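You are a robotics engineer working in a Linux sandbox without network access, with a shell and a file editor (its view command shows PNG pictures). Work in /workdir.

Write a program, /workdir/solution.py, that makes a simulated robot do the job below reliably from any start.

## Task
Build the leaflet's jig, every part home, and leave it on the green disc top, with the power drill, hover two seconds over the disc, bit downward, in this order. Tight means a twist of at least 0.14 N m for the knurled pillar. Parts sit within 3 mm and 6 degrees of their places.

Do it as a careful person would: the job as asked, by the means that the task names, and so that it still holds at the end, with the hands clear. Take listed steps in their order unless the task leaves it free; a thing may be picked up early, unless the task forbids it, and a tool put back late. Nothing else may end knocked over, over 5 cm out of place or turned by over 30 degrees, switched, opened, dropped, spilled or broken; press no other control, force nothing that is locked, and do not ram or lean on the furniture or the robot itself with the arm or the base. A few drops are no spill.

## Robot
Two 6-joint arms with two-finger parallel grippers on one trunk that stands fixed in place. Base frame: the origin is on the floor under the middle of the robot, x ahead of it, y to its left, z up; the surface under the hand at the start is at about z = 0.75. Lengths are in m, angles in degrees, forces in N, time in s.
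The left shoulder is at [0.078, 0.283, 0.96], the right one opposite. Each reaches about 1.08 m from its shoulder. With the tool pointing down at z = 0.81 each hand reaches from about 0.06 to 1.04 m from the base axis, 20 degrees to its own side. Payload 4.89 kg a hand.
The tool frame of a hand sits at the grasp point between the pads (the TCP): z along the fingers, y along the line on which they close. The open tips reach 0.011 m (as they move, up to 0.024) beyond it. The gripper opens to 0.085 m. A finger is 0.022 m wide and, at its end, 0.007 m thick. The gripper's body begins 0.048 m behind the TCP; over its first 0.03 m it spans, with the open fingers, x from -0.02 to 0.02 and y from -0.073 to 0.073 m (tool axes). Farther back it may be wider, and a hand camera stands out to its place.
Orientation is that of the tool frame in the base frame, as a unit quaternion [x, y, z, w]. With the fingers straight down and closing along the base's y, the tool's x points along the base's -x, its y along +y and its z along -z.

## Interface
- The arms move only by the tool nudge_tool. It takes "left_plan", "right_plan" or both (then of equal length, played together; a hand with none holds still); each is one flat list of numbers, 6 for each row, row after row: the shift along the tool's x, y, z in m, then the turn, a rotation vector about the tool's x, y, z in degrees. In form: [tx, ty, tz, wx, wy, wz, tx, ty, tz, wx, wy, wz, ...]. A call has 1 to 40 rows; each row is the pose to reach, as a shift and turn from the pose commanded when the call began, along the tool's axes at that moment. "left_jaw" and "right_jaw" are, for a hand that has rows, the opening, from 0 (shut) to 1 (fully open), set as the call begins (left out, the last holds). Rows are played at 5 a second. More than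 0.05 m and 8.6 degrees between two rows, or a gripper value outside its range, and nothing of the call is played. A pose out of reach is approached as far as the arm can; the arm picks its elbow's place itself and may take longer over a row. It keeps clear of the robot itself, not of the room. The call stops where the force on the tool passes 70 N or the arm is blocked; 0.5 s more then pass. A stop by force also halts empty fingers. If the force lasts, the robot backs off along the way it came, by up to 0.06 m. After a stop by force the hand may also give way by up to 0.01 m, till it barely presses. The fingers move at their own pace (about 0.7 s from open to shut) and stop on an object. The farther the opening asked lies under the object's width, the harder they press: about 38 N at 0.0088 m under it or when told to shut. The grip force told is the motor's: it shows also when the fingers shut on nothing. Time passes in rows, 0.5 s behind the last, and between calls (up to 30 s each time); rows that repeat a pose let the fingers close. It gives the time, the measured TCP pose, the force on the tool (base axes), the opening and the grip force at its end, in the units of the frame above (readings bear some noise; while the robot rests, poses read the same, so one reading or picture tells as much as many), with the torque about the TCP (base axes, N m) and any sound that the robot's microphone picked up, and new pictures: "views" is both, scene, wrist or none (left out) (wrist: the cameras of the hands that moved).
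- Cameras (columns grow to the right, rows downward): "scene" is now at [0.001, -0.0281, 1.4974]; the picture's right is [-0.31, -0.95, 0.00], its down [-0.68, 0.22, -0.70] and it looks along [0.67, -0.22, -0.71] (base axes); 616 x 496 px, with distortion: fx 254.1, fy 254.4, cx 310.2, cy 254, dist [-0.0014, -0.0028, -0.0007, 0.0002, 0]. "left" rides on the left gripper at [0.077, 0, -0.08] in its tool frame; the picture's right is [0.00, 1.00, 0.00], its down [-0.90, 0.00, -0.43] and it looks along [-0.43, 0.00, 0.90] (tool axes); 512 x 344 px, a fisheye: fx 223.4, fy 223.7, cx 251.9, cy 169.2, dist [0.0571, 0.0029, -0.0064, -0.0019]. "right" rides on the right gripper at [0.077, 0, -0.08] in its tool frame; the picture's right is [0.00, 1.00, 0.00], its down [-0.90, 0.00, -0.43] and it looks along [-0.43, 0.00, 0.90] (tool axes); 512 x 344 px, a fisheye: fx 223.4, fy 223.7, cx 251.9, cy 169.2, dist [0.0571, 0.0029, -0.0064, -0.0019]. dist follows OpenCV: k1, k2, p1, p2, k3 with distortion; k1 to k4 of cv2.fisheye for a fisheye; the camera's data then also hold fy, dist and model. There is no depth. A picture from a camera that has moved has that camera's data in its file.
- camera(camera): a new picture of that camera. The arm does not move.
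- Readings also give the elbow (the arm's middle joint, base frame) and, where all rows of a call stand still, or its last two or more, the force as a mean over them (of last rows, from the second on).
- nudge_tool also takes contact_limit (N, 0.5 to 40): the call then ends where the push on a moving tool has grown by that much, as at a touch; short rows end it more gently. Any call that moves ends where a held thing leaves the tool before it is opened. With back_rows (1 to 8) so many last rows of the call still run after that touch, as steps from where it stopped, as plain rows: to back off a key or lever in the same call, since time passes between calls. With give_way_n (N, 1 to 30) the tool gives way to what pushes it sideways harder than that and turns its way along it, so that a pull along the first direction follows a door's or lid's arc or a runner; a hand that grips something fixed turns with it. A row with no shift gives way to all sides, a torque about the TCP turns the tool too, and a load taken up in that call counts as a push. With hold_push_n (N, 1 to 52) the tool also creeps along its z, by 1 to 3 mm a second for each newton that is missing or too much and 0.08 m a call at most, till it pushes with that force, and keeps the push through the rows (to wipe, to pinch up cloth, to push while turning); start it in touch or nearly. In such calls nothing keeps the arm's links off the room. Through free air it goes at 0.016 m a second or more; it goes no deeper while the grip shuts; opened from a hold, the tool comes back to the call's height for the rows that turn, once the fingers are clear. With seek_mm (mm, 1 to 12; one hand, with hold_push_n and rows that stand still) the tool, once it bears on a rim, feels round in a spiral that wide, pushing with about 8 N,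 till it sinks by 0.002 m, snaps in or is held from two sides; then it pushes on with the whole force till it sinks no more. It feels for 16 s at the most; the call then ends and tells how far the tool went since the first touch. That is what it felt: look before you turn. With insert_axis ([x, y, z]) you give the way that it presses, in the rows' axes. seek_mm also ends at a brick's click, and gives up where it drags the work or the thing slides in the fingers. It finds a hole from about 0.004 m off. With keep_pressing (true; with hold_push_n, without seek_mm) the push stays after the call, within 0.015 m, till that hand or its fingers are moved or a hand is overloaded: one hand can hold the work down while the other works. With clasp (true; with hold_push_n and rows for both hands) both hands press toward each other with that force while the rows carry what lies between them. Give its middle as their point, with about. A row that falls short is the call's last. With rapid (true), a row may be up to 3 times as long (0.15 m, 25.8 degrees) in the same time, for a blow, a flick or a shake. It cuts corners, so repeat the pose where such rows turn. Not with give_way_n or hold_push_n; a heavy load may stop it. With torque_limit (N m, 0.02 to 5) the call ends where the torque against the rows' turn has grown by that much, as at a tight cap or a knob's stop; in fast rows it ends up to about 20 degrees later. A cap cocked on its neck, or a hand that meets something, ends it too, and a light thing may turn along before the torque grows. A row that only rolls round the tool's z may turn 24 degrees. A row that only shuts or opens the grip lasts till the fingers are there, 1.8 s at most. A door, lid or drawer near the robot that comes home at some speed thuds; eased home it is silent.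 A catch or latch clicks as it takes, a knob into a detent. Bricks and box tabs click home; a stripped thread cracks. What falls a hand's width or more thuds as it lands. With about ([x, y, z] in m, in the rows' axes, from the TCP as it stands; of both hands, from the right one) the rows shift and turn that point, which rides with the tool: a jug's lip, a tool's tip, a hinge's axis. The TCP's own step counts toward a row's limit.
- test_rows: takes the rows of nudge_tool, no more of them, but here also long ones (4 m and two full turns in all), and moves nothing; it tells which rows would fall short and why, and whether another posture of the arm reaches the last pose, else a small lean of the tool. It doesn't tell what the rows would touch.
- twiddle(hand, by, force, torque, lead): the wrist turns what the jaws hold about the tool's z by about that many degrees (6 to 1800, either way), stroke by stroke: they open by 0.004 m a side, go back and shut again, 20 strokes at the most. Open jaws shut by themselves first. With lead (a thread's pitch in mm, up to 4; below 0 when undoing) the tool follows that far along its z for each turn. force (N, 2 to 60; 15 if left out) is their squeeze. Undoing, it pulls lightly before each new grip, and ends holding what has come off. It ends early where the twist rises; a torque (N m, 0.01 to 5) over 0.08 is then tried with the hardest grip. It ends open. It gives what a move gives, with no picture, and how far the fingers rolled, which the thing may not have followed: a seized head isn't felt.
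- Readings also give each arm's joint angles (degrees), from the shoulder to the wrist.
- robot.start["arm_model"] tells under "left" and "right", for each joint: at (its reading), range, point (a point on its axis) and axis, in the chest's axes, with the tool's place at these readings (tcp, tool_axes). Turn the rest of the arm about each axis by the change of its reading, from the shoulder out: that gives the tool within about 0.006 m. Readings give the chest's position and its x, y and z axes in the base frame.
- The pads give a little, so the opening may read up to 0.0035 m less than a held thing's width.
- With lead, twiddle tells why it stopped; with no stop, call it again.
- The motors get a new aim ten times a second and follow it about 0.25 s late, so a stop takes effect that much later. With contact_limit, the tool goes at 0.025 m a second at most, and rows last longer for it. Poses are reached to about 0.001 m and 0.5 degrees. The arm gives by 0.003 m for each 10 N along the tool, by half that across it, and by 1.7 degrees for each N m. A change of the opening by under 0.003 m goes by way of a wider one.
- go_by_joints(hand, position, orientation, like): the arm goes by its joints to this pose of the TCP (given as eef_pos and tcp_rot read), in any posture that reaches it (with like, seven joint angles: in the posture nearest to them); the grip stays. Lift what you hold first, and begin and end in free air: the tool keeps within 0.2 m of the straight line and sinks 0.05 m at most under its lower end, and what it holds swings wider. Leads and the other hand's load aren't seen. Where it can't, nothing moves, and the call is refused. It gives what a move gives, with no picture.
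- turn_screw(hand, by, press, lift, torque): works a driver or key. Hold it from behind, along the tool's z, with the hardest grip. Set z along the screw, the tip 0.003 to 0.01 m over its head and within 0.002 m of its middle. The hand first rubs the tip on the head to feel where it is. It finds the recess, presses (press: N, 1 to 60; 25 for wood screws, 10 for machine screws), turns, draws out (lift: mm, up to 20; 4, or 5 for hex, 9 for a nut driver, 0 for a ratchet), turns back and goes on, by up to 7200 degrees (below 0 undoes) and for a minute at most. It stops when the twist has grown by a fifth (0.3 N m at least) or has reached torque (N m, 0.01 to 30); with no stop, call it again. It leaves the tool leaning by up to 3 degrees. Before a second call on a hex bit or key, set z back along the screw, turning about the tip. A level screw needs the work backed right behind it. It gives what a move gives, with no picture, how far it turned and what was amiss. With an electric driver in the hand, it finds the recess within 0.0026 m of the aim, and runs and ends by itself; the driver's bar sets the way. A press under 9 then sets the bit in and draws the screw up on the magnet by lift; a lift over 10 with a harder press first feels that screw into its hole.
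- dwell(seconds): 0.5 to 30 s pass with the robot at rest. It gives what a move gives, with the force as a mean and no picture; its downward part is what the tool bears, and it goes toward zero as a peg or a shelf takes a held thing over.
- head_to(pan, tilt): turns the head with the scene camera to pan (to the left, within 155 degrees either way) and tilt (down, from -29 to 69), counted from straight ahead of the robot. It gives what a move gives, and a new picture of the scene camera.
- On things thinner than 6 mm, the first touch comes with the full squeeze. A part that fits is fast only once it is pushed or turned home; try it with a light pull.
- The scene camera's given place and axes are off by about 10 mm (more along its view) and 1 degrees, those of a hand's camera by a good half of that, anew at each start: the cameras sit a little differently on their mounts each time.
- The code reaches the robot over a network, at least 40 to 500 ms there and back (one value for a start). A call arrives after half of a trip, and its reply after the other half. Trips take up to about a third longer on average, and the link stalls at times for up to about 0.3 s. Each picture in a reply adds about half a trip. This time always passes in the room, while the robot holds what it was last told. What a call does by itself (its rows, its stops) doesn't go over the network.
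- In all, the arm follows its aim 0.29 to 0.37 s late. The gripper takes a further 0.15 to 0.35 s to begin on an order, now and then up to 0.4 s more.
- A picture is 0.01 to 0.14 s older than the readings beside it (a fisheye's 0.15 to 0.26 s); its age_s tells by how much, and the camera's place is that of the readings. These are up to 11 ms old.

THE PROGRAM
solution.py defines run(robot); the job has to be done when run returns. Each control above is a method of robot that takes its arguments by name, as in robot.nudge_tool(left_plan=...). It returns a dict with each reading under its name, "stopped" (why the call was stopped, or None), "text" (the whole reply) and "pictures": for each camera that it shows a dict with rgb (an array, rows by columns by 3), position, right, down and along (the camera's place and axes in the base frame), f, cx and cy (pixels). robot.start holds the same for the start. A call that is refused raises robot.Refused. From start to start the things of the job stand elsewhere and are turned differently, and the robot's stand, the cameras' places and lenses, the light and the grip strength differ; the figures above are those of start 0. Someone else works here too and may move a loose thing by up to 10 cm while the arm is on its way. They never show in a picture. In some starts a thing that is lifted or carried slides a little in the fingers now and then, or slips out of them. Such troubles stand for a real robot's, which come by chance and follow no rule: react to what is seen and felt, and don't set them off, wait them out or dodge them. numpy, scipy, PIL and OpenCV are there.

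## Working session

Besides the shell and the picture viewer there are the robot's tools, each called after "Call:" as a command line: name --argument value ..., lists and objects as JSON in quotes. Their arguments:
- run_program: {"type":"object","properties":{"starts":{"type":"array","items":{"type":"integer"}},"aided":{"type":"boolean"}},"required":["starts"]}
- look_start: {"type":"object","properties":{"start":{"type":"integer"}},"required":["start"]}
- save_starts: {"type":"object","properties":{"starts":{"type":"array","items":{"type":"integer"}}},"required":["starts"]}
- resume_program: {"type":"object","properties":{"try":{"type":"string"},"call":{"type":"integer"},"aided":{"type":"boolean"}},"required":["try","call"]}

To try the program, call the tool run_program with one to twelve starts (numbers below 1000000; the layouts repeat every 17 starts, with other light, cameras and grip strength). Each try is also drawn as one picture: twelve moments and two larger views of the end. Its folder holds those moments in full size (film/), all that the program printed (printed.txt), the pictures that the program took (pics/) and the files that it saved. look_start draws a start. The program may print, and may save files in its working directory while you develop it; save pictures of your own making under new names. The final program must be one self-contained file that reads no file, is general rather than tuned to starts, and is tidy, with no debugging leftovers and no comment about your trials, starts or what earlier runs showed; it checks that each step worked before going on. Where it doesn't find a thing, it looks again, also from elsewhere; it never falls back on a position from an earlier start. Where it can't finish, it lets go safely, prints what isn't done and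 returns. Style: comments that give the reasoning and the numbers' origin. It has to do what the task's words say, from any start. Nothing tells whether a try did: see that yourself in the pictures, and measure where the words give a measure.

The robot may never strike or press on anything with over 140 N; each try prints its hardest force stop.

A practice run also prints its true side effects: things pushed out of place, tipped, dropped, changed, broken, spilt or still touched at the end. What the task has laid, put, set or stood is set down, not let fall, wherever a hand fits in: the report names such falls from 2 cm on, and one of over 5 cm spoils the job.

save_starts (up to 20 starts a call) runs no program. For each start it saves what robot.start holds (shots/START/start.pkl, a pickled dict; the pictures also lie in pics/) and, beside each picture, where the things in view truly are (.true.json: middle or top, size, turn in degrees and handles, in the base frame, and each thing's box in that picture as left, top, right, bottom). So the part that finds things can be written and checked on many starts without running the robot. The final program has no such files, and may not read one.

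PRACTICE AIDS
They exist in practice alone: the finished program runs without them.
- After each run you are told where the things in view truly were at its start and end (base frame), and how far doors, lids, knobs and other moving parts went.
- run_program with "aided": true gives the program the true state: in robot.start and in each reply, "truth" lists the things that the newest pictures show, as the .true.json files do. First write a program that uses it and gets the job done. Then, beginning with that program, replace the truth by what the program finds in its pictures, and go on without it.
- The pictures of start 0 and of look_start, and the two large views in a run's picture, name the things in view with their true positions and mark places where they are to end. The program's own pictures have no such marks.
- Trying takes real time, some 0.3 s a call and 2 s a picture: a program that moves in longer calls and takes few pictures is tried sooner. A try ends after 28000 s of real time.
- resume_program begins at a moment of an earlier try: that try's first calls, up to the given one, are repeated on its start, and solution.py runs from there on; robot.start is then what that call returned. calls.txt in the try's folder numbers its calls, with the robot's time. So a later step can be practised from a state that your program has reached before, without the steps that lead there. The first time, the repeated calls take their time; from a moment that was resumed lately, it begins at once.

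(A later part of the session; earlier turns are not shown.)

```bash
cd /workdir && cat src/40_job.py
```

```text
# ---------------------------------------------------------------- the job

TRIES = 10  # of each step
NEAR = (0.17, 0.21, 0.27, 0.36)  # distances for a near look, as room allows; at the first a pixel spans 0.0008


class Job:
    def __init__(self, robot):
        self.robot, self.room = robot, Room()
        self.left, self.right = Hand(robot, "left", self.room), Hand(robot, "right", self.room)
        self.board = self.drill = self.drill_home = None
        self.plates = {}  # plate: pose
        self.fitted = set()  # (part, hole) for what has been let go in its hole
        self.bridged = False
        self.top_face = None  # the bridge's mottling as it lay at first, its yaw counted like the base's
        self.face_down = False
        self.fallen = set()  # the names of the things that have slipped
        self.misfits = 0  # how many times in a row a part did not go in
        self.unsure = False  # about where the loose parts are
        self.hindered = False  # in the last try to grip a plate

    def attempt(self, step, *args):
        """Every step begins with empty hands and a look, so after a mishap it can begin again."""
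        for _ in range(TRIES):
            try:
                step(*args)
                return True
            except Trouble as why:
                print(f"{step.__name__.replace('_', ' ')}: {why}")
                self.recover()
        return False

    def recover(self):
        self.unsure = True
        for hand in (self.left, self.right):
            for _ in range(3):
                try:
                    if hand.thing:
                        hand.put_back(0.01)  # it may have slid down, or sit in a hole
                    if hand.lost:
                        self.note_fall(*hand.lost)
                        hand.lost = None
                    hand.withdraw()
                    break
                except Trouble as why:
                    print(f"drawing back: {why}")

    def note_fall(self, name, place):
        """What fell is sought under the place where the hand lost it."""
        self.fallen.add(name)
        place = at(place, self.floor(place))
        if name == "drill":
            self.note_drill(Pose(place, self.drill.yaw))
        for plate in (plate for plate in (BASE, BRIDGE) if plate.name == name):
            self.note(plate, Pose(place + UP * plate.thick, self.plates[plate].yaw))

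    def park(self, hand):
        goal = np.array([0.42, 0.52 * hand.outward, 1.2]), DOWN
        if np.linalg.norm(goal[0] - hand.place) > 0.05:
            hand.travel(goal)

    def floor(self, place):
        if apart(place, self.room.disc) < DISC_RADIUS:
            return DISC_Z
        return BOARD_Z if covers(self.board, BOARD_SIZE, place) else TABLE_Z

    def supports(self, points):
        """The heights on which small parts would lie at the points: the table's, the board's or a plate's."""
        heights = [covers(pose, (p.length, p.width), points) * pose.place[2] for p, pose in self.plates.items()]
        return np.max(heights + [np.where(covers(self.board, BOARD_SIZE, points), BOARD_Z, TABLE_Z)], 0)

    def note(self, plate, pose):
        """Once the bridge is on, the two plates' poses go together."""
        poses = {plate: pose}
        if self.bridged:
            base = pose.place - UP * BRIDGE_UP * (plate is BRIDGE)
            poses = {BASE: Pose(base, pose.yaw), BRIDGE: Pose(base + UP * BRIDGE_UP, pose.yaw)}
            self.room.things.pop("bridge", None)
        self.plates.update(poses)
        plate = BASE if self.bridged else plate
        shape = jig_shape(self.fitted, self.bridged) if plate is BASE else PLATE_SHAPE[plate]
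        self.room.things[plate.name] = self.plates[plate], shape

    def note_drill(self, pose):
        self.drill = pose
        self.room.things["drill"] = pose, DRILL_SHAPE

    def note_part(self, part, name, middle):
        self.room.things[name] = Pose(middle, 0), PART_SHAPE[part]

    def note_fitted(self, part, index, fitted=True):
        (self.fitted.add if fitted else self.fitted.discard)((part, index))
        self.note(BASE, self.plates[BASE])

    # ------------------------------------------------------------ finding things

    def survey(self):
        # Till the drill is found, the hands stay above its height everywhere over the table.
        self.room.things = {"unseen": (Pose(np.array([0.9, 0.0, TABLE_Z]), 0), (((0, 0, 0), (0.5, 1.0, 0.25), 0),))}
        self.plates = {}
        first = [View(picture) for picture in self.robot.start["pictures"].values()]
        self.find_disc(first)
        near = self.find_plates(first)
        self.park(self.right)
        # The loose parts lie before the board and beside it; the drill stands behind it, toward the disc.
        views = self.overview(near + (-0.11, 0, 0), 0.37)
        behind = near + (0.19, -0.18, 0.12)
        views += filter(None, [self.left.look_at(behind, (0.36, 0.42, 0.5), (yaw,), (20, 35), sight=25)
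                               for yaw in (-10, -50)])
        self.calibrate(self.left, views)
        self.locate_board(near, views)
        self.balance(self.left, views)
        self.note_drill(spot_drill(views, TABLE_Z) or self.search_drill(self.left, behind - UP * 0.15, -25))
        del self.room.things["unseen"]
        self.note_loose(views[:3])
        # Near pictures with the wrist rolled either way tell the camera's shift from its tilt.
        views += filter(None, [self.left.look_at(self.plates[BRIDGE].place, NEAR, yaws, (0,), (0.0, 0.05))
                               for yaws in ((-85, -60), (45, 25))])
        self.calibrate(self.left, views)
        self.top_face = mottling(self.locate(self.left, BRIDGE), self.plates[BRIDGE])
        self.park(self.left)
        sides = bearing(near - self.right.root) + np.array([(-60, -35, -20), (60, 35, 20)])
        views = list(filter(None, [self.right.look_at(near, (0.2, 0.24, 0.3, 0.36, 0.44), yaws, (0, 15, 30, 40))
                                   for yaws in sides]))
        self.park(self.right)
        self.calibrate(self.right, views, known=True)
        self.balance(self.right, views)

    def overview(self, middle, distance):
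        return list(filter(None, [self.left.look_at(middle + (0, y, 0), distance + np.array([0, 0.05, 0.12]), (0, -30))
                                  for y in (0.08, -0.08, -0.22)]))

    def find_disc(self, first):
        for target in (spot_disc(first)[0], (0.7, -0.45, DISC_Z), (0.7, -0.15, DISC_Z), (0.55, -0.7, DISC_Z)):
            views = [self.right.look_at(np.array(target), (0.34, 0.42, 0.5), (yaw,), sight=25) for yaw in (-20, 20)]
            if all(views):
                middle, share = spot_disc(views)
                if share > 0.2:
                    self.room.disc = middle
                    return
        raise Trouble("the disc is not in sight")

    def find_plates(self, first):
        """A rough place between the two plates, from the first pictures or else from a sweep of the left hand."""
        sweep = (self.left.look_at(np.array([x, y, BOARD_Z]), (0.42, 0.5), (0,))
                 for x, y in ((0.7, 0.25), (0.7, 0.0), (0.6, 0.5), (0.9, 0.2)))
        for view in filter(None, itertools.chain(first, sweep)):
            poses = [spot_plate(view, plate, BOARD_Z + plate.thick) for plate in (BASE, BRIDGE)]
            if all(poses) and apart(poses[0].place, poses[1].place) < 0.2:
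                return (poses[0].place + poses[1].place) / 2
        raise Trouble("the jig's plates are not in sight")

    def calibrate(self, hand, views, known=False):
        """Finds how the hand's camera really sits: only then do the plates' edges agree in all its pictures."""
        def spotted(plate):
            return next(filter(None, (spot_plate(view, plate, BOARD_Z + plate.thick) for view in views)), None)

        poses = self.plates or {plate: spotted(plate) for plate in (BASE, BRIDGE)}
        if not (views and all(poses.values())):
            raise Trouble("the jig's plates are not in sight")
        poses, mount, share = fit_plates(views, poses, hand.mount, known)
        if share < 0.25:
            raise Trouble(f"the {hand.side} camera's pictures of the plates don't agree")
        hand.mount = mount
        yaw = -90  # a plate's ends are alike, so the two yaws are counted the same way round
        for plate, pose in poses.items():
            yaw += wrap(pose.yaw - yaw, 180)
            self.note(plate, Pose(pose.place, yaw))

    def locate_board(self, near, views=()):
        """The board lies loose, so it is sought anew before anything is stood on it."""
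        views = list(views)
        for yaw in (0, -45, 30, -80):
            if yaw or not views:
                views += filter(None, [self.left.look_at(near, (0.33, 0.4, 0.48), (yaw,))])
            board = views and spot_board(views, near)
            if board:
                self.board = board
                self.room.things["board"] = board, BOARD_SHAPE
                return
        raise Trouble("the board is not in sight")

    def balance(self, hand, views):
        hand.balance = white_balance(views[1 % len(views)], self.board)
        for view in views:
            view.balance = hand.balance

    def loose(self, part):
        """The names of the loose parts of a kind, the nearest to the base first."""
        names = [name for name in self.room.things if name.startswith(part.name)]
        return sorted(names, key=lambda name: apart(self.room.things[name][0].place, self.plates[BASE].place))

    def forget(self, part):
        for name in self.loose(part):
            del self.room.things[name]

    def note_loose(self, views, ruled_out=()):
        """Notes the likeliest places of the parts that are still to be fitted."""
        fitted = [(*self.hole(*fit) + UP * 0.008, 0.013) for fit in self.fitted]
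        known = np.vstack([balls_of(self.drill, DRILL_SHAPE)] + fitted)
        grid = level_grid(self.board.place + (-0.05, -0.04, 0), (0.3, 0.4), 0, 0.0015)
        grid[..., 2] = self.supports(grid) + PILLAR.middle
        for part in (PILLAR, BUSH):
            self.forget(part)
            found = [place for place in spot_parts(views, part, grid, known)
                     if all(apart(place, other) > 0.025 for other in ruled_out)]
            for n, place in enumerate(found[:2 - sum(fit[0] is part for fit in self.fitted)]):
                self.note_part(part, f"{part.name} {n + 1}", place)
        self.unsure = False

    def find_part(self, part):
        """The name and lie of a loose part. After a mishap, and where none is found, the hand looks round."""
        ruled_out = []
        sweeps = [(-0.08, 0.37), (-0.18, 0.29), (0.02, 0.29), (-0.12, 0.25), (0.12, 0.37)]  # (x from the board, height)
        for sweep in sweeps if self.unsure else [None] + sweeps:
            views = sweep and self.overview(self.board.place + (sweep[0], 0, 0), sweep[1])
            if views and sweep is sweeps[0]:
                self.locate_board(self.board.place, views)
            for _ in range(2 if views else 1):
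                if views:
                    self.note_loose(views, ruled_out)
                for name in self.loose(part)[:1]:
                    near = self.room.things.pop(name)[0].place
                    lie = self.inspect(part, near)
                    if lie:
                        self.note_part(part, name, lie.middle)
                        return name, lie
                    ruled_out.append(near)
        raise Trouble(f"no {part.name} is in sight")

    def inspect(self, part, near):
        """Two near looks, from straight above and aslant, tell how a part lies there, if one does."""
        views = [self.left.look_at(near, (0.17, 0.22, 0.3), yaws, (0,), sight=sight)
                 for yaws, sight in (((0, -45, 45), 0), ((-45, 0, 45, -90), 30))]
        if not all(views):
            return None
        floors = set(self.supports(near + np.array([0.02 * heading(yaw) for yaw in range(0, 360, 45)])))
        lie, scores = fit_part(views, part, resting(part, near, floors), 0.018)
        if np.mean(scores) < 0.14 or min(scores) < PART_SHOWS:
            return None
        return None if any(apart(lie.middle, self.hole(*fit)) < 0.01 for fit in self.fitted) else lie

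    def hole(self, part, index):
        plate = BASE if part is PILLAR else BRIDGE
        return hole_of(plate, self.plates[plate], index)

    def locate(self, hand, plate):
        """Looks at a plate from near by, and returns that view.

        If it isn't there, the hand looks from farther off and other sides, then over all the board and the disc.
        """
        for middle, distances, off in ((None, NEAR, 0), (None, (0.3, 0.38, 0.45), 40), (None, (0.38, 0.45), -30),
                                       (self.board.place, (0.38, 0.45), 0), (self.room.disc, (0.3, 0.38), 0)):
            guess = self.plates[plate]
            if middle is not None:
                guess = Pose(middle + UP * (guess.place[2] - self.floor(guess.place)), guess.yaw)
            for _ in range(2):  # a plate that is found elsewhere gets another look
                yaws = np.add((hand.handy(guess.yaw), -45 * hand.outward, 0), off)
                view = hand.look_at(guess.place, distances, yaws, sides=(0.0, 0.06, -0.06))
                pose = view and match_plate(view, plate, guess, self.floor)
                if not pose:
                    break
                self.note(plate, pose)
                if apart(pose.place, guess.place) < 0.03 and distances is NEAR:
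                    return view
                guess, distances, off = pose, NEAR, 0
        raise Trouble(f"the {plate.name} is not in sight")

    def confirm(self, hand, plate):
        """A last picture from just over a plate, as someone may have moved it meanwhile."""
        pose = match_plate(hand.look(), plate, self.plates[plate], self.floor, 0.1)
        if pose is None or apart(pose.place, self.plates[plate].place) > 0.004:
            raise Trouble(f"the {plate.name} is no longer where it was")

    def search_drill(self, hand, near, facing):
        """Pictures from both sides of the bit show both marks; more are taken till they do."""
        views = []
        for off, distances in ((22, (0.3, 0.36, 0.44)), (-22, (0.3, 0.36, 0.44)), (-50, (0.33, 0.42, 0.5)),
                               (45, (0.33, 0.42, 0.5)), (0, (0.45, 0.55)), (-80, (0.4, 0.5))):
            views += filter(None, [hand.look_at(near + UP * 0.16, distances, (facing + off,), (20, 35), sight=25)])
            for floor in (TABLE_Z, BOARD_Z):
                pose = spot_drill(views, floor)
                if pose and self.floor(pose.place) == floor:
                    return pose
        raise Trouble("the drill is not in sight")

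    # ------------------------------------------------------------ taking things

    def take_part(self, part):
        """Grips a loose part from above. One that has fallen over or is hemmed in is first stood on a free spot."""
< truncated lines 293-413 >
...0.0)
        hand.feel(-UP * 0.045, 4)
        hand.feel(outward * (0.015 + max(abs(aside), BASE.width / 2)), 8)
        hand.go(raised(hand.now, 0.05), step=0.02)

    def free_bridge(self):
        """If the bridge leans on the base, it is pushed off; if it is hemmed in, it is drawn away by its holes."""
        hand, base, bridge = self.left, self.plates[BASE], self.spot_bridge()
        if bridge and "bridge" in self.fallen and apart(bridge.place, base.place) < 0.09:
            self.sweep_base(bridge.place)
            bridge = self.spot_bridge()
        shift = bridge and plan_drawing(hand, bridge, base, self.board)
        if shift is None:
            return
        hand.travel(raised(plan_hooking(hand, bridge, shift), 0.05), HOOK_WIDTH)
        if hand.feel(-UP * 0.062, 3):
            play = unit(shift) * 0.005  # of the fingertips in the holes
            hand.go((hand.place + shift + play, hand.axes), step=0.002, hold_push_n=3)
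            self.note(BRIDGE, Pose(bridge.place + shift, bridge.yaw))
        hand.go(backed(hand.now, 0.06), step=0.01)

    def move_base(self, hand, end, leans=(0,)):
        """Carries the base, with all that is on it, to a pose."""
        yaw, lean = self.take_plate(hand, BASE, leans)
        goal = plate_grip(BASE, end, hand.handy(end.yaw), lean)
        if end.place[2] > DISC_Z:
            hand.go(raised(hand.now, 0.025), step=0.015)
            hand.travel(raised(goal, 0.02), swing=6.0)
        else:
            hand.carry_low(goal)
        hand.set_down(goal, 0.012)
        self.note(BASE, Pose(end.place, self.plates[BASE].yaw + hand.handy(end.yaw) - yaw))
        hand.go(backed(hand.now, 0.05), step=0.02)

    # ------------------------------------------------------------ building the jig

    def enter(self, goal, depth, push):
        """Lowers what the hand holds into the jig, from over the goal, which has it on the rim."""
        hand = self.left
        goal = hand.placing(goal)
        hand.go((at(goal[0], hand.aim[0][2]), goal[1]), step=0.015)
        if not hand.feel(goal[0] - UP * (depth + 0.005) - hand.aim[0], 4):
            raise Trouble(f"the {hand.thing} met nothing")
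        rim = max(goal[0][2], hand.place[2])  # what has slid in the fingers touches sooner
        if rim - hand.place[2] < 0.003:
            hand.rest(rows=4, hold_push_n=push, seek_mm=4)
            hand.check()
        self.misfits = self.misfits + 1 if rim - hand.place[2] < 0.003 else 0
        if self.misfits:
            raise Trouble(f"the {hand.thing} did not go in")

    def over_seat(self, part, index, axes, push=0):
        """Feels with shut fingertips how far a part stands over its seat, and may press it. None: it isn't there."""
        hand = self.left
        seated = self.hole(part, index) + UP * (part.steps[-1][1] - part.steps[0][1] + TIPS)
        hand.travel((seated + UP * 0.018, axes), 0.0)
        touched = hand.feel(-UP * 0.024, 4)
        if touched and push:
            hand.rest(rows=5, hold_push_n=push)
        height = hand.place[2] - seated[2]
        hand.go(raised(hand.now, 0.03), step=0.015)
        return height if touched else None

    def in_hole(self, part, index, axes):
        """Whether a part that was let go in its hole earlier is still in it."""
        if (part, index) in self.fitted:
            height = self.over_seat(part, index, axes)
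            self.note_fitted(part, index, height is not None and height < part.steps[0][1] - 0.003)
        return (part, index) in self.fitted

    def fit_pillar(self, index):
        hand = self.left
        for plate in (BRIDGE, BASE):
            self.locate(hand, plate)
        if covers(self.plates[BASE], (BASE.length, BASE.width), balls_of(*self.room.things["bridge"])[:, :3]).any():
            self.free_bridge()  # the base may rest on its edge
            self.locate(hand, BASE)
        site = plan_site(hand, self.plates[BASE], self.board)
        if site is not self.plates[BASE]:
            self.move_base(hand, site)
            self.locate(hand, BASE)
        hole = self.hole(PILLAR, index)
        gap, yaw = plan_strokes(hand, hole)
        if gap < 0.005:
            raise Trouble("the wrist has no room to turn the pillar")
        # The pillar is brought with the camera over the base, for the last look.
        outward = bearing(hole - self.plates[BASE].place)
        seeing = min(np.arange(yaw, yaw - STROKE, -15), key=lambda y: max(abs(wrap(y - outward)), 60))
        on_rim = hole + UP * grip_height(PILLAR), tool(seeing)
        # The tips then stay 0.0035 over the base, and the pads cover the knurl from the thread's start to its seat.
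        grip = on_rim[0] + UP * (0.0015 - PILLAR.steps[0][1]), tool(yaw)
        if self.in_hole(PILLAR, index, grip[1]):
            hand.travel(raised(grip, 0.05), 0.04)
            hand.feel(-UP * 0.05, 6)
            grip = hand.now
        else:
            self.take_part(PILLAR)
            hand.carry_low(on_rim)
            self.confirm(hand, BASE)
            self.enter(on_rim, THREAD_DEPTH, 6)
            hand.let_go(0.037)
            self.note_fitted(PILLAR, index)
            grip = at(hand.place, grip[0][2]), grip[1]  # the hole has guided the hand to its true place
            hand.go(raised(grip, 0.002), step=0.01)
        try:
            self.screw(grip)
        finally:
            hand.rest(0.04)
            hand.go(raised(hand.now, 0.045), step=0.02)
        height = self.over_seat(PILLAR, index, grip[1])
        if height is None or height > 0.001:
            raise Trouble("the pillar is not down on the base")

    def stroke(self, by, opening, shift, **options):
        """Sets the fingers, shifts along the tool, then rolls the wrist. Tells whether the twist ended it."""
        n = int(np.ceil(abs(by) / 24))
        rows = [(0, 0, 0, 0, 0, 0)] * 2 + [(0, 0, shift, 0, 0, by * i / n) for i in range(n + 1)]
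        stopped = self.left.play(rows, opening, **options)
        if stopped and "torque" not in stopped:
            raise Trouble(f"the left hand was stopped: {stopped}")
        return bool(stopped)

    def screw(self, grip):
        """Runs the pillar down its four turns, then tightens it.

        Pressing on it keeps the loose base from turning along. The arm gives 0.3 mm a newton, so 0.0015 is 5 N.
        """
        hand = self.left
        for _ in range(14):
            hand.go(grip, swing=8.5)
            seated = self.stroke(STROKE, 0.0, 0.0015, torque_limit=0.1)
            if not hand.holds(2 * PILLAR.steps[1][2]):
                raise Trouble("the pillar is not between the fingers")
            if not seated:
                self.stroke(-STROKE, 0.036, -0.0015)
            elif self.tighten(grip):
                return
        raise Trouble("the pillar does not come tight")

    def tighten(self, grip):
        """In small steps, and let go under twist: after a stop by torque the wrist swings back and would loosen it.

        The twist grows by 0.007 N m a degree. A reading is good to 0.03, so six must average 0.03 over what is asked.
        """
        hand, twists = self.left, [0] * 6
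        hand.rest(0.036)
        hand.go(grip, swing=8.5)
        hand.rest(0.0)
        while len(twists) < 26 and np.mean(twists[-6:]) < TIGHT + 0.03:
            hand.play([(0, 0, 0.0018 if len(twists) == 6 else 0, 0, 0, 1.5)])
            twists.append(hand.twist)
        hand.rest(0.036)
        return np.mean(twists[-6:]) >= TIGHT + 0.03

    def bridge_is_on(self):
        """At any other height than its own in the jig, less than half of the bridge's outline would fit."""
        hand, base = self.left, self.plates[BASE]
        view = hand.look_at(base.place, (0.2, 0.24, 0.3), (hand.handy(base.yaw), -45, 0))
        pose = view and match_plate(view, BRIDGE, Pose(base.place + UP * BRIDGE_UP, base.yaw), self.floor, 0.55)
        if pose:
            self.bridged = True
            self.note(BRIDGE, pose)
        return self.bridged

    def fit_bridge(self):
        hand = self.left
        self.forget(PILLAR)
        if self.unsure and self.bridge_is_on():
            return
        self.locate(hand, BASE)
        yaw, _ = self.take_plate(hand, BRIDGE)
        if self.face_down:
            self.turn_bridge_over(yaw)
            raise Trouble("the bridge lay face down")
        base = self.plates[BASE]
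        goal = plate_grip(BRIDGE, Pose(base.place + UP * BRIDGE_UP, base.yaw), yaw + base.yaw - self.plates[BRIDGE].yaw)
        # The bridge would hide the base from above, so the last look is from beside it, on the side that it comes from.
        beside = 0.08 * heading(base.yaw + 90)
        hand.carry_low((goal[0] + beside * np.sign(beside @ (hand.place - base.place)), goal[1]))
        self.confirm(hand, BASE)
        hand.carry_low(goal)
        pins = PILLAR.steps[2][1] - PILLAR.steps[2][0]
        self.enter(raised(goal, pins), pins, 8)
        hand.rest(rows=5, hold_push_n=10)
        if not -0.007 < hand.place[2] - hand.placing(goal)[0][2] < 0.0025:  # the push may slide the fingers down
            raise Trouble("the bridge does not go down over the pins")
        hand.let_go(BRIDGE.width + SPARE)
        self.note(BRIDGE, Pose(at(base.place, self.floor(base.place) + BRIDGE.thick), base.yaw))
        hand.go(raised(hand.now, 0.045), step=0.02)
        if not self.bridge_is_on():
            raise Trouble("the bridge is not on the pillars")

    def fit_bush(self, index):
        hand = self.left
        self.locate(hand, BRIDGE)
        on_rim = self.hole(BUSH, index) + UP * grip_height(BUSH), tool(hand.handy(self.plates[BRIDGE].yaw))
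        if not self.in_hole(BUSH, index, on_rim[1]):
            hand.heard = ""
            self.take_part(BUSH)
            hand.carry_low(on_rim)
            self.confirm(hand, BRIDGE)
            self.enter(on_rim, BUSH.steps[0][1], 8)
            hand.rest(rows=5, hold_push_n=14)
            if "snap" not in hand.heard and hand.place[2] > hand.placing(on_rim)[0][2] - BUSH.steps[0][1]:
                raise Trouble("the bush jams on its way in")
            # The fingers open before the hand rises: even a light pull unclicks the bush.
            hand.let_go(0.036)
            self.note_fitted(BUSH, index)
            hand.go(raised(hand.now, 0.035), step=0.02)
        height = self.over_seat(BUSH, index, on_rim[1], push=18)
        if height is None or height > 0.001 or "snap" not in hand.heard:
            raise Trouble("the bush did not click in")

    # ------------------------------------------------------------ to the disc

    def jig_to_disc(self):
        hand = self.right
        self.forget(BUSH)
        if ease_of_delivery(hand, self.plates[BASE]) < 0.008:
            self.park(hand)
            self.locate_board(self.board.place)
            middle = plan_handover(self.left, hand, self.board)
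            if middle is None:
                raise Trouble("there is no place for the jig that both hands reach")
            self.move_base(self.left, middle)
        self.park(self.left)
        self.move_base(hand, disc_site(hand), LEANS)
        self.locate(hand, BRIDGE)

    # ------------------------------------------------------------ the drill

    def locate_drill(self, hand):
        self.park(self.right if hand is self.left else self.left)
        self.note_drill(self.search_drill(hand, self.drill.place, self.drill.yaw + 180))

    def take_drill(self, hand, grip, before, width, mark, lifted):
        hand.travel(before, OPENING)
        if not shows_mark(hand.look(), within(self.drill, mark)):
            raise Trouble("the drill is no longer where it was")
        hand.go((grip[0] + (before[0] - grip[0]) * 0.5, grip[1]), step=0.02)
        hand.grasp(grip, "drill", width, 22, doubt=0.01)  # set down with more than its weight, its foot comes flat
        hand.go(lifted, step=0.006)
        hand.rest()
        hand.check()
        if hand.force[2] > -12:  # it weighs 17 N
            raise Trouble("the drill stayed behind")

    def leave_drill(self, hand, away):
        """Draws the open hand away. If the drill hangs on a finger, the hand goes lower and tries again."""
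        place = hand.place
        for lower in (0.005, 0.01, 0.015):
            if hand.force[2] > -6 and not hand.go((hand.aim[0] + away, hand.aim[1]), step=0.02, contact_limit=6):
                return
            hand.go((place - UP * lower, hand.axes), step=0.005)
            hand.rest()
        raise Trouble("the fingers don't come free of the drill")

    def carry_drill(self, end):
        plan = plan_carry((self.left, self.right), self.drill, end)
        if plan:
            self.locate_drill(plan[0])
            plan = plan_carry(plan[:1], self.drill, end)
        if plan is None:
            raise Trouble("the drill is out of reach")
        hand, style = plan
        start, grip, way = self.drill, head_grip(self.drill, *style), carrying(self.drill, end, style)
        self.take_drill(hand, grip, raised(backed(grip, 0.03), 0.05), HEAD_WIDTH, DRILL_MARKS[0], way[0])
        self.drill_home = self.drill_home or start
        hand.go(*way[1:], step=0.02, swing=4.0)
        hand.set_down(head_grip(end, *style), 0.018)
        self.note_drill(end)
        self.leave_drill(hand, UP * 0.05 - hand.axes[:, 2] * 0.03)

    def hover_drill(self):
        hand = self.right
        if plan_hover(hand, self.drill)[0] < 0.008:
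            self.park(hand)
            self.locate_board(self.board.place)
            stand = plan_stand(self.left, hand, self.drill, self.board)
            if stand is None:
                raise Trouble("there is no place for the drill that the right hand reaches")
            self.carry_drill(stand)
        self.locate_drill(self.left)
        self.park(self.left)
        gap, side, way = plan_hover(hand, self.drill)
        if gap < 0.008:
            raise Trouble("the right hand has no room to take the drill")
        grip = handle_grip(self.drill, side)
        self.take_drill(hand, grip, backed(grip, 0.08), HANDLE_DEPTH, DRILL_TRIGGER, way[0])
        hand.go(*way[1:-1], step=0.03, swing=5.0)
        hand.go(way[-1], step=0.015)
        hand.read(self.robot.dwell(seconds=3))
        hand.check()
        hand.put_back(0.015)
        self.leave_drill(hand, -hand.axes[:, 2] * 0.08)

    def return_drill(self):
        if self.drill_home:
            self.carry_drill(self.drill_home)

    def clear_hands(self):
        self.park(self.left)
        self.park(self.right)


def run(robot):
    job = Job(robot)
    steps = [(job.survey,), (job.fit_pillar, 0), (job.fit_pillar, 3), (job.fit_bridge,), (job.fit_bush, 1),
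             (job.fit_bush, 2), (job.jig_to_disc,), (job.hover_drill,)]
    while steps and job.attempt(*steps[0]):
        steps.pop(0)
    steps += [(step,) for step in (job.return_drill, job.clear_hands) if not job.attempt(step)]
    if steps:
        print("Not done:", ", ".join(step[0].__name__.replace("_", " ") for step in steps))
```

```bash
cd /workdir && sed -n 288,418p src/40_job.py
```

```text
    # ------------------------------------------------------------ taking things

    def take_part(self, part):
        """Grips a loose part from above. One that has fallen over or is hemmed in is first stood on a free spot."""
        hand = self.left
        name, lie = self.find_part(part)
        # A pillar that stands on its pin looks nearly as one on its thread does, but it won't go in.
        on_top = lie.middle[2] - self.supports(lie.middle) > part.middle - 0.003  # not sunk in a hole
        if self.misfits > 1 and tilt_of(lie.axis) < 9 and on_top:
            self.misfits, lie = 0, Lie(lie.middle + UP * (extent(part, -UP) - part.middle), -UP)
        for _ in range(4):
            under = "board" if self.floor(lie.middle) == BOARD_Z else "table"
            plan = tilt_of(lie.axis) < 9 and plan_part_grip(hand, part, lie, (name, under))
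            if plan:
                self.approach_part(part, name, lie, *plan)
                hand.grasp(plan[0], name, 2 * part.steps[1][2], 3)
                return
            lie = self.inspect(part, self.stand_up(part, name, lie))
            if lie is None:
                break
            self.note_part(part, name, lie.middle)
        raise Trouble(f"the {name} does not stand")

    def approach_part(self, part, name, lie, grip, opening):
        hand = self.left
        hand.travel(backed(grip, 0.05), opening)
        if PartSight(hand.look(), part).scores(lie, CUBE * 0.0005).max() < PART_SHOWS:
            raise Trouble(f"the {name} is no longer where it was")
        hand.go(backed(grip, 0.03), step=0.02)

    def spots(self, name):
        """Free places for a part: on the board's front strip, between its holes, and on the table before it.

        Those within the leaning gripper's sweep, 0.11, of the drill's bit come last.
        """
        spots = [within(self.board, (x, y, 0)) for x in (-0.08, -0.05) for y in (-0.065, 0, 0.065)]
        spots += [at(within(self.board, (-0.17, y, 0)), TABLE_Z) for y in (-0.07, 0, 0.07)]
        spots = [spot for spot in spots if self.room.gap(np.array([[*spot, 0]]), (name, "board", "table")) > 0.03]
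        place, bit = self.room.things[name][0].place, within(self.drill, DRILL_TIP)
        return sorted(spots, key=lambda spot: (apart(spot, bit) < 0.11, -spot[2], apart(spot, place)))

    def stand_up(self, part, name, lie):
        """Returns where the part was set down."""
        hand = self.left
        plan = plan_righting(hand, part, lie, name, self.spots(name))
        if plan is None:
            raise Trouble(f"there is no room to take the {name}")
        grip, way, opening = plan
        self.approach_part(part, name, lie, grip, opening)
        hand.grasp(grip, name, 0.03, 3, doubt=0.018)  # any grip on it will do
        hand.carry_low(*way)
        hand.set_down(way[-1], 0.008)
        middle = hand.place + hand.axes[:, 2] * (TIPS - 0.004)
        hand.go(backed(hand.now, 0.05), step=0.02)
        return middle

    def take_plate(self, hand, plate, leans=(0,)):
        """Grips a plate across its middle. Returns the hand's yaw and lean."""
        if self.hindered and not self.bridged:
            self.free_bridge()
        self.hindered = True
        top = BRIDGE if self.bridged else plate  # the bridge hides most of the base
        view = self.locate(hand, top)
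        if plate is BRIDGE:
            self.note_face(view)
        pose = self.plates[plate]
        style = plan_plate_grip(hand, plate, pose, leans, (self.plates[BASE].yaw - pose.yaw) * (not self.face_down))
        if style is None:
            raise Trouble(f"there is no room to grip the {plate.name}")
        grip = plate_grip(plate, pose, *style)
        hand.travel(backed(grip, 0.05), plate.width + SPARE)
        self.confirm(hand, top)
        hand.go(backed(grip, 0.03), step=0.02)
        hand.grasp(grip, plate.name, plate.width, 6 if self.bridged else 3)
        self.hindered = False
        return style

    def note_face(self, view):
        """Bushes don't click into the bridge's underside, and a fall may have turned it over, or end for end.

        Two pictures of one face agree by 0.6 and more, of different faces by 0.3 at most.
        """
        place, yaw = self.plates[BRIDGE]
        pattern = mottling(view, self.plates[BRIDGE])
        same, ends_changed = pattern @ self.top_face, pattern[::-1] @ self.top_face
        if ends_changed > max(same, 0.45):
            self.note(BRIDGE, Pose(place, yaw + 180))
        self.face_down = max(same, ends_changed) < 0.45 and "bridge" in self.fallen

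    def turn_bridge_over(self, yaw):
        """Lays the held bridge down where there is room, and turns it over there. `yaw` is the hand's."""
        hand = self.left
        gap, pose, way = plan_turning(hand, self.board)
        if gap < 0.006:
            raise Trouble("there is no room to turn the bridge over")
        goal = plate_grip(BRIDGE, pose, yaw + wrap(pose.yaw - yaw, 180))
        hand.carry_low(goal)
        hand.set_down(goal, 0.012)
        self.note(BRIDGE, pose)
        hand.go(raised(hand.now, 0.05), step=0.02)
        hand.travel(backed(way[0], 0.05))
        hand.grasp(way[0], "bridge", BRIDGE.width, 4)
        if hand.go(*way[1:-1], step=0.01, swing=4.0, contact_limit=15):
            raise Trouble("the bridge does not pivot")
        hand.set_down(way[-1], 0.012)
        self.note(BRIDGE, pose)
        hand.go(raised(hand.now, 0.05), step=0.02)

    def spot_bridge(self):
        """Its pose by its colour alone, as it may lie aslant; or None."""
        near = self.plates[BRIDGE].place
        view = self.left.look_at(near, (0.24, 0.3), (0, -45, 45), (0,), sight=0)
        patches = view and rectangles([view], "bridge", level_grid(near, (0.2, 0.2), near[2], 0.001))
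        if not patches:
            return None
        middle, yaw, _, _ = max(patches, key=lambda patch: patch[2] * patch[3])
        return Pose(at(middle, self.floor(middle) + BRIDGE.thick), yaw)

    def sweep_base(self, toward):
        """Shut fingertips pass 0.003 over the base, from between the pillars outward, and push off what leans on it."""
        hand, base = self.left, self.plates[BASE]
        along, aside, _ = (toward - base.place) @ turn("z", base.yaw)
        outward = heading(base.yaw + np.copysign(90, aside))
        start = within(base, (np.clip(along, -0.03, 0.03), 0, TIPS + 0.003)) - outward * 0.015
        hand.travel((start + UP * 0.045, tool(hand.handy(base.yaw))), 0.0)
        hand.feel(-UP * 0.045, 4)
        hand.feel(outward * (0.015 + max(abs(aside), BASE.width / 2)), 8)
        hand.go(raised(hand.now, 0.05), step=0.02)

    def free_bridge(self):
```

```bash
cd /workdir && cat src/30_hand.py
```

```text
# ---------------------------------------------------------------- the room and the arms

CLEARANCE = 0.008  # of a thing that is carried low: the arm cuts a corner by half of that
TALL = {"drill", "disc"}  # what is carried low goes round these, not over them


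class Room:
    """The things found so far, for the arms to keep clear of: the robot's own moves don't heed the room."""

    def __init__(self):
        self.disc = None
        self.things = {}  # name: (pose, shape)

    def gap(self, balls, skip=()):
        """The least distance of balls (rows of x, y, z, radius) from all things but those named."""
        points = balls[:, :3]
        gaps = [points[:, 2] - (0 if "table" in skip else TABLE_Z)]
        if self.disc is not None and "disc" not in skip:
            out, over = np.linalg.norm(points[:, :2] - self.disc[:2], axis=1), points[:, 2] - DISC_Z
            shoulder = 0.6 * (out - DISC_TOP_RADIUS) + 0.8 * over - 0.015  # a cone that covers the rounded edge
            gaps.append(np.max([out - DISC_RADIUS, over, shoulder], 0))
        for name, (pose, shape) in self.things.items():
            local = (points - pose.place) @ turn("z", pose.yaw)
            for middle, half, rounding in () if name in skip else shape:
                over = abs(local - middle) - half
                gaps.append(np.linalg.norm(np.maximum(over, 0), axis=1) + np.minimum(over.max(1), 0) - rounding)
        return float((np.min(gaps, 0) - balls[:, 3]).min())


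def balls_of(pose, shape):
    """Balls that fill a shape so closely that no part fits between them."""
    balls = []
    for middle, half, rounding in shape:
        lines = [np.linspace(-h, h, int(np.ceil(2 * h / (0.015 + 3 * rounding))) + 1) for h in half]
        balls += [(*within(pose, np.add(middle, spot)), rounding) for spot in itertools.product(*lines)]
    return np.array(balls)


def moved(balls, place, axes):
    return np.hstack([balls[:, :3] @ axes.T + place, balls[:, 3:]])


def held(balls, place, axes):
    """Balls in the axes of the tool that holds them."""
    return np.hstack([(balls[:, :3] - place) @ axes, balls[:, 3:]])


def gripper_balls(width, slack):
    """Balls that cover the gripper's body, its camera and its fingers, in the tool's axes.

    The fingertips' balls are smaller by `slack`: they may come that much nearer to things than the rest.
    """
    tip = finger_reach(width)
    balls = [(0, 0, -0.1, 0.037), (0.082, 0, -0.095, 0.024), (0.05, 0, -0.1, 0.018), (-0.038, 0, -0.098, 0.02)]
    for side in (-1, 1):
        balls += [(x, side * (width / 2 + 0.004), tip - back, 0.004 - slack)
                  for x in (-0.007, 0.007) for back in (0.004, 0.018)]
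        balls += [(0, side * (width / 2 + 0.008), tip - 0.036, 0.015), (0, side * (width / 2 + 0.014), -0.045, 0.02),
                  (0, side * 0.05, -0.068, 0.023), (0, side * 0.018, -0.068, 0.023)]
    return np.array(balls)


class Arm:
    """Reach and clearance of one arm. A goal is a tool pose, (place, axes).

    From the robot's arm model: upper arm 0.425 and forearm 0.392 long, a step of 0.134 inward, a neck of 0.1,
    and 0.242 from the wrist's middle to the TCP. The arm keeps its elbow up, as it starts.
    """

    def __init__(self, start, side, room):
        self.side, self.room = side, room
        self.root = np.add(start["arm_model"][side]["point"][0], start["chest position"])
        self.outward = np.sign(self.root[1])
        self.place = None  # of the TCP
        self.load = np.zeros((0, 4))  # what the hand carries, as balls in the tool's axes

    def handy(self, yaw):
        """Of the two yaws at which the fingers close along the same line, the one that turns the wrist less."""
        return wrap(yaw + 20 * self.outward, 180) - 20 * self.outward

    def posture(self, place, axes):
        """The last joint's angle, and balls that cover the links, or None where the arm can't work."""
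        wrist = place - 0.242 * axes[:, 2]
        span = max(apart(wrist, self.root), 0.2)
        out = heading(bearing(wrist - self.root) + self.outward * np.degrees(np.arcsin(0.134 / span)))
        left = np.array([-out[1], out[0], 0])
        neck = np.cross(axes[:, 2], left)
        square = np.linalg.norm(neck)  # near zero, two wrist joints line up
        neck /= square + 1e-9
        roll = np.degrees(np.arctan2(neck @ axes[:, 1], -neck @ axes[:, 0]))
        knuckle = wrist - 0.1 * neck
        end = knuckle + self.outward * 0.134 * left
        reach = np.linalg.norm(end - self.root)
        if span < 0.25 or square < 0.35 or abs(roll) > 172 or not 0.2 < reach < 0.808:  # just within the limits
            return roll, None
        along = (end - self.root) / reach
        part = (0.425 ** 2 - 0.392 ** 2 + reach ** 2) / (2 * reach)
        elbow = self.root + along * part + np.cross(along, left) * np.sqrt(0.425 ** 2 - part ** 2)
        links = ((elbow, end, 10, 0.045), (end + self.outward * 0.02 * left, knuckle, 5, 0.045),
                 (knuckle - 0.025 * neck, wrist, 4, 0.045),
                 (wrist - 0.025 * axes[:, 2], place - 0.13 * axes[:, 2], 5, 0.043))  # (from, to, balls, radius)
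        return roll, np.vstack([np.linspace((*a, r), (*b, r), n) for a, b, n, r in links])

    def route(self, goals, step=0.045, swing=8.0):
        """Rows from the first goal through the others, within the robot's limits of 0.05 m and 8.6 degrees."""
        rows = []
        for (p, a), (q, b) in zip(goals, goals[1:]):
            # The shortest turn may cross the last joint's end stop: then that joint's share is laid out apart.
            first, last = self.posture(p, a)[0], self.posture(q, b)[0]
            if abs(last - first) < 120:
                first = last = 0.0
            a = a @ turn("z", -first)
            rotation = Rotation.from_matrix(a.T @ b @ turn("z", -last)).as_rotvec()
            angle = np.degrees(np.linalg.norm(rotation)) + abs(last - first)
            n = int(max(np.linalg.norm(q - p) / step, angle / swing)) + 1
            for t in np.arange(1, n + 1) / n:
                axes = a @ Rotation.from_rotvec(rotation * t).as_matrix() @ turn("z", first + (last - first) * t)
                rows.append((p + (q - p) * t, axes))
        return rows

    def gap(self, goals, width, skip=(), load=None, slack=0.0):
        """The least clearance on the way through the goals; -1 out of reach. The gripper may touch `skip`."""
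        gripper = np.vstack([gripper_balls(width, slack), self.load if load is None else load])
        rolls = [self.posture(*goal)[0] for goal in goals]
        if load is not None and np.any(abs(np.diff(rolls)) >= 120):  # the wrist would unwind and tip the load
            return -1.0
        least, before = 1.0, None
        for place, axes in goals[:1] + self.route(goals, 0.025, 12.0):
            roll, links = self.posture(place, axes)
            if links is not None and (before is None or abs(roll - before) < 90):
                least = min(least, self.room.gap(links))
            elif place is not self.place:  # where the arm stands, it may be a little beyond the planning's limits
                return -1.0
            least = min(least, self.room.gap(moved(gripper, place, axes), skip))
            before = roll
        return least

    def way(self, start, goal, *body):
        """Goals of a clear way, or None: straight, else slantwise up, over the things or round them.

        `body` is what `gap` takes after its goals.
        """
        ends = min(self.gap([start], *body), self.gap([goal], *body)) - 0.002
        back = heading(bearing(self.root - goal[0]))
        ways = [[goal]]
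        ways += [[(at(start[0] + (goal[0] - start[0]) * t, goal[0][2]), goal[1]), goal] for t in (0.5, 0.35, 0.2)]
        ways += [[(at(place + back * away, max(place[2], z)), axes) for place, axes in (start, goal)] + [goal]
                 for z in (0.86, 0.89, 0.92, 0.96, 1.04, 1.12) for away in (0.0, 0.08, 0.16)]
        return next((way for need in (0.02, 0.008) for way in ways
                     if self.gap([start] + way, *body) > np.clip(ends, -0.01, need)), None)


# opening: before the grip. weight: the push that shows that the thing is borne. entry: its pose and shape.
# miss: from the planned grip to the TCP, in the tool's axes.
Hold = namedtuple("Hold", "grip opening width weight entry miss")


class Hand(Arm):
    """Moves, grips and looks."""

    def __init__(self, robot, side, room):
        super().__init__(robot.start, side, room)
        self.robot = robot
        self.mount, self.balance = np.zeros(6), np.ones(3)
        self.heard = ""
        self.thing = None  # the name of what it holds
        self.hold = None
        self.trail = []  # the goals that it has passed with that thing
        self.lost = None  # (name, place) of what last fell out of the fingers
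        self.read(robot.start)

    def read(self, reply):
        self.reply = reply
        self.place = np.array(reply[self.side + "_eef_pos"])
        self.axes = Rotation.from_quat(reply[self.side + "_tcp_rot"]).as_matrix()
        self.aim = self.now  # the commanded pose, from which the robot counts its rows
        self.width = reply[self.side + "_width"]
        self.force = np.array(reply.get(self.side + "_mean force", reply[self.side + "_wrist_force"]))
        self.twist = -np.dot(reply[self.side + "_ft_torque"], self.axes[:, 2])  # that the hand puts on, round its z
        self.heard += "".join(line for line in reply["text"].split("\n") if line.startswith("heard"))

    @property
    def now(self):
        return self.place, self.axes

    def play(self, rows, opening=None, **options):
        """Plays rows of shifts and turns in the tool's axes. Returns why the call stopped, or None."""
        options[self.side + "_plan"] = [float(v) for row in rows for v in row]
        if opening is not None:
            options[self.side + "_jaw"] = float(np.clip(opening / OPENING, 0, 1))
        place, axes = self.aim
        place, axes = place + axes @ rows[-1][:3], axes @ Rotation.from_rotvec(rows[-1][3:], degrees=True).as_matrix()
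        try:
            self.read(self.robot.nudge_tool(**options))
        except self.robot.Refused as why:
            raise Trouble(f"a move was refused: {why}") from None
        # Each move ends with a fresh error of about 0.001, so only a larger miss corrects the aim at once.
        miss = np.linalg.norm(place - self.place)
        if not self.reply["stopped"] and "hold_push_n" not in options and miss < 0.01:
            self.aim = place + (self.place - place) * np.interp(miss, (0.0018, 0.003), (0.25, 0.8)), axes
        return self.reply["stopped"]

    def go(self, *goals, step=0.045, swing=8.0, opening=None, **options):
        """Straight lines through the goals. Only a move that was meant to touch may be stopped."""
        left = goals
        while left:
            start, start_axes = self.aim
            rows = self.route([self.aim, *left], step, swing)
            count = min(39, int(160 / swing)) if len(rows) > 20 else 20  # a call turns by less than a half turn
            rows, left = rows[:count] + rows[-1:] * (len(rows) <= count), rows[count:]
            stopped = self.play([(*(place - start) @ start_axes,
                                  *Rotation.from_matrix(start_axes.T @ axes).as_rotvec(degrees=True))
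                                 for place, axes in rows], opening, **options)
            if self.thing:
                self.trail += rows[:np.argmin([np.linalg.norm(p - self.place) for p, _ in rows])] if stopped else rows
            self.check()
            if stopped and not options:
                raise Trouble(f"the {self.side} hand was stopped: {stopped}")
            if stopped:
                return stopped
        return None

    def travel(self, goal, opening=None, **pace):
        way = self.way(self.now, goal, max(self.width, opening or 0))
        if way is None:
            raise Trouble(f"the {self.side} hand has no clear way")
        self.go(*way, opening=opening, **pace)

    def low_way(self, goals):
        """Rows that keep the held thing close over all that lies on the way; None if something tall stands there."""
        balls = np.vstack([gripper_balls(self.width, 0), self.load])

        def lowest(place, axes):
            around = np.vstack([moved(balls, at(place, 0) + CLEARANCE * heading(a), axes) for a in range(0, 360, 90)])
            z = TABLE_Z
            while (gap := self.room.gap(around + (0, 0, z, 0), TALL)) < CLEARANCE - 1e-4:
                z += max(CLEARANCE - gap, 0.001)
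            return at(place, z), axes

        rows = [lowest(*row) for row in [self.aim] + self.route([self.aim, *goals], CLEARANCE, 4.0)]
        # Each step is cleared by a little more than the last, as the thing may have slid down meanwhile.
        rows = [raised(row, 0.15 * max(row[0][2] - rows[0][0][2], 0)) for row in rows]
        # Tall things are passed at twice the clearance, unless the way begins or ends nearer to one.
        cleared = {"table", *self.room.things} - TALL
        first, last, least = (self.gap(some, self.width, cleared) for some in (rows[:1], rows[-1:], rows))
        return rows if least > np.clip(min(first, last) - 0.002, -0.01, 2 * CLEARANCE) else None

    def carry_low(self, *goals):
        """Carries the held thing over the goals' places, slowly and low, and by the shortest way round what is tall.

        A turned part that falls even 0.05 can roll off the table. Carried low, it stays where it slips.
        """
        end, end_axes = goals[0]
        corners = [self.place + (end - self.place) * t + heading(bearing(end - self.place) + side) * off
                   for t in (0, 0.3, 0.6) for side in (90, -90) for off in (0.03, 0.06, 0.09, 0.12, 0.15)]
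        corners.sort(key=lambda corner: apart(self.place, corner) + apart(corner, end))
        ways = [goals] + [((corner, axes), *goals) for corner in corners for axes in (self.axes, end_axes)]
        rows = next(filter(None, map(self.low_way, ways)), None)
        if rows is None:
            self.go(raised(self.aim, 0.025), step=0.01)
            self.travel(raised(goals[-1], 0.025), step=0.01)
            return
        self.go(rows[0], step=0.01)
        if self.go(*rows[1:], contact_limit=4):
            raise Trouble(f"the {self.thing} met something on its way")

    def feel(self, shift, limit):
        """Moves till it pushes with `limit`; rows of 0.003 end that gently. Tells whether it touched."""
        return self.go((self.aim[0] + shift, self.aim[1]), step=0.003, swing=4.0, contact_limit=limit) is not None

    def rest(self, opening=None, rows=3, **options):
        return self.play(np.zeros((rows, 6)), opening, **options)

    def holds(self, width, doubt=0.0055):
        """The pads give by up to 0.0035, and a thing may sit a little askew."""
        return abs(self.width - width) < doubt and self.reply[self.side + "_grasp_force"] > 8

    def grasp(self, grip, thing, width, weight, doubt=0.0055):
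        """Feels its way to the grip from just before it, and shuts the fingers.

        0.0095 under the width gives the full grip. If the thing slips, the fingers then can't snap at a part of it.
        """
        if self.feel(grip[0] - self.aim[0], 6) and (grip[0] - self.place) @ grip[1][:, 2] > 0.004:
            raise Trouble(f"the fingers met something on the way to the {thing}")
        opening = self.width
        self.rest(width - doubt - 0.004)
        if not self.holds(width, doubt):
            self.rest(opening)
            raise Trouble(f"the fingers missed the {thing}")
        miss = (self.place - grip[0]) @ self.axes * (1, 0, 1)  # along y the fingers centre the thing
        self.hold = Hold(grip, opening, self.width, weight, self.room.things.pop(thing), miss)
        self.thing, self.load, self.trail = thing, held(balls_of(*self.hold.entry), *self.now), []

    def placing(self, goal):
        """The goal that brings the held thing to where the planned grip would have it."""
        return goal[0] + goal[1] @ self.hold.miss, goal[1]

    def check(self):
        """After each move: is the thing still between the fingers?"""
        thing = self.thing
        if thing is None or self.holds(self.hold.width):
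            return
        self.rest()  # the fingers may still be on their way
        if self.width > 0.004 and self.holds(self.width):
            self.hold = self.hold._replace(width=self.width)
            raise Trouble(f"the {thing} shifted in the fingers")
        self.lost = thing, self.place
        self.let_go(self.hold.opening)
        raise Trouble(f"the {thing} slipped out of the fingers")

    def let_go(self, opening):
        self.thing, self.load = None, self.load[:0]
        self.rest(opening)

    def set_down(self, goal, doubt):
        """Lowers the thing till something bears its weight, and lets go if that is within `doubt` of the goal."""
        goal, weight = self.placing(goal), self.hold.weight
        self.go((at(goal[0], self.aim[0][2]), goal[1]), step=0.015, swing=4.0)
        if not self.feel(goal[0] - UP * (0.011 + GIVE * weight) - self.aim[0], weight):
            raise Trouble(f"nothing bears the {self.thing}")
        slid = self.place[2] - goal[0][2]
        if slid > doubt:
            raise Trouble(f"something lies under the {self.thing}")
        if slid > 0.004:  # it settles between loosened fingers, which go back to where they are known to come free
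            self.let_go(self.width + 0.008)
            self.feel(-UP * slid, 8)
        self.let_go(self.hold.opening)

    def put_back(self, higher):
        """Retraces the way that the held thing came, and sets it down where it was taken."""
        thing, grip = self.thing, self.hold.grip
        trail = list(itertools.takewhile(lambda goal: np.linalg.norm(goal[0] - self.place) > 0.02, self.trail))
        way = [raised(goal, higher) for goal in trail[::-1] if apart(goal[0], grip[0]) > 0.003]
        self.go(raised(self.aim, 2 * higher), step=0.01)  # a call of its own: a cut corner would jam a part in its hole
        self.go(*way, step=0.05, swing=8.5)
        self.set_down(grip, 0.04)
        self.room.things[thing] = self.hold.entry

    def withdraw(self):
        """Draws the empty hand back till a fallen part, 0.03 high, is cleared, or its body nears something overhead."""
        balls = gripper_balls(self.width, 0)
        whole, body = ([self.room.gap(moved(some, *backed(self.now, cm / 100))) for cm in range(13)]
                       for some in (balls, balls[balls[:, 2] < -0.04]))
        cm = next((cm for cm in range(12) if whole[cm] > 0.03 or body[cm + 1] < min(body[cm], 0.005)), 12)
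        if cm:
            self.go(backed(self.now, cm / 100), step=0.02)

    def look(self):
        reply = self.robot.camera(camera=self.side)
        return View(reply["pictures"][self.side], self.mount, self.balance, self.width)

    def look_at(self, target, distances, yaws, leans=(0, 15, 30), sides=(0.0,), sight=10):
        """A picture from the first clear pose that has the target `sight` degrees off the fingers' direction.

        The picture's middle lies at 25 degrees; beyond it the fingers begin to hide things.
        """
        for distance, lean, side, yaw in itertools.product(distances, leans, sides, yaws):
            axes = tool(yaw, lean)
            goal = target + axes @ ((0, side, 0) - CAMERA_AT - distance * turn("y", -sight) @ UP), axes
            if self.gap([goal], OPENING) > 0.02 and self.way(self.now, goal, self.width):
                self.travel(goal)
                if self.width < 0.065:  # the fingers would hide the picture's middle
                    self.rest(OPENING)
                return self.look()
        return None
```

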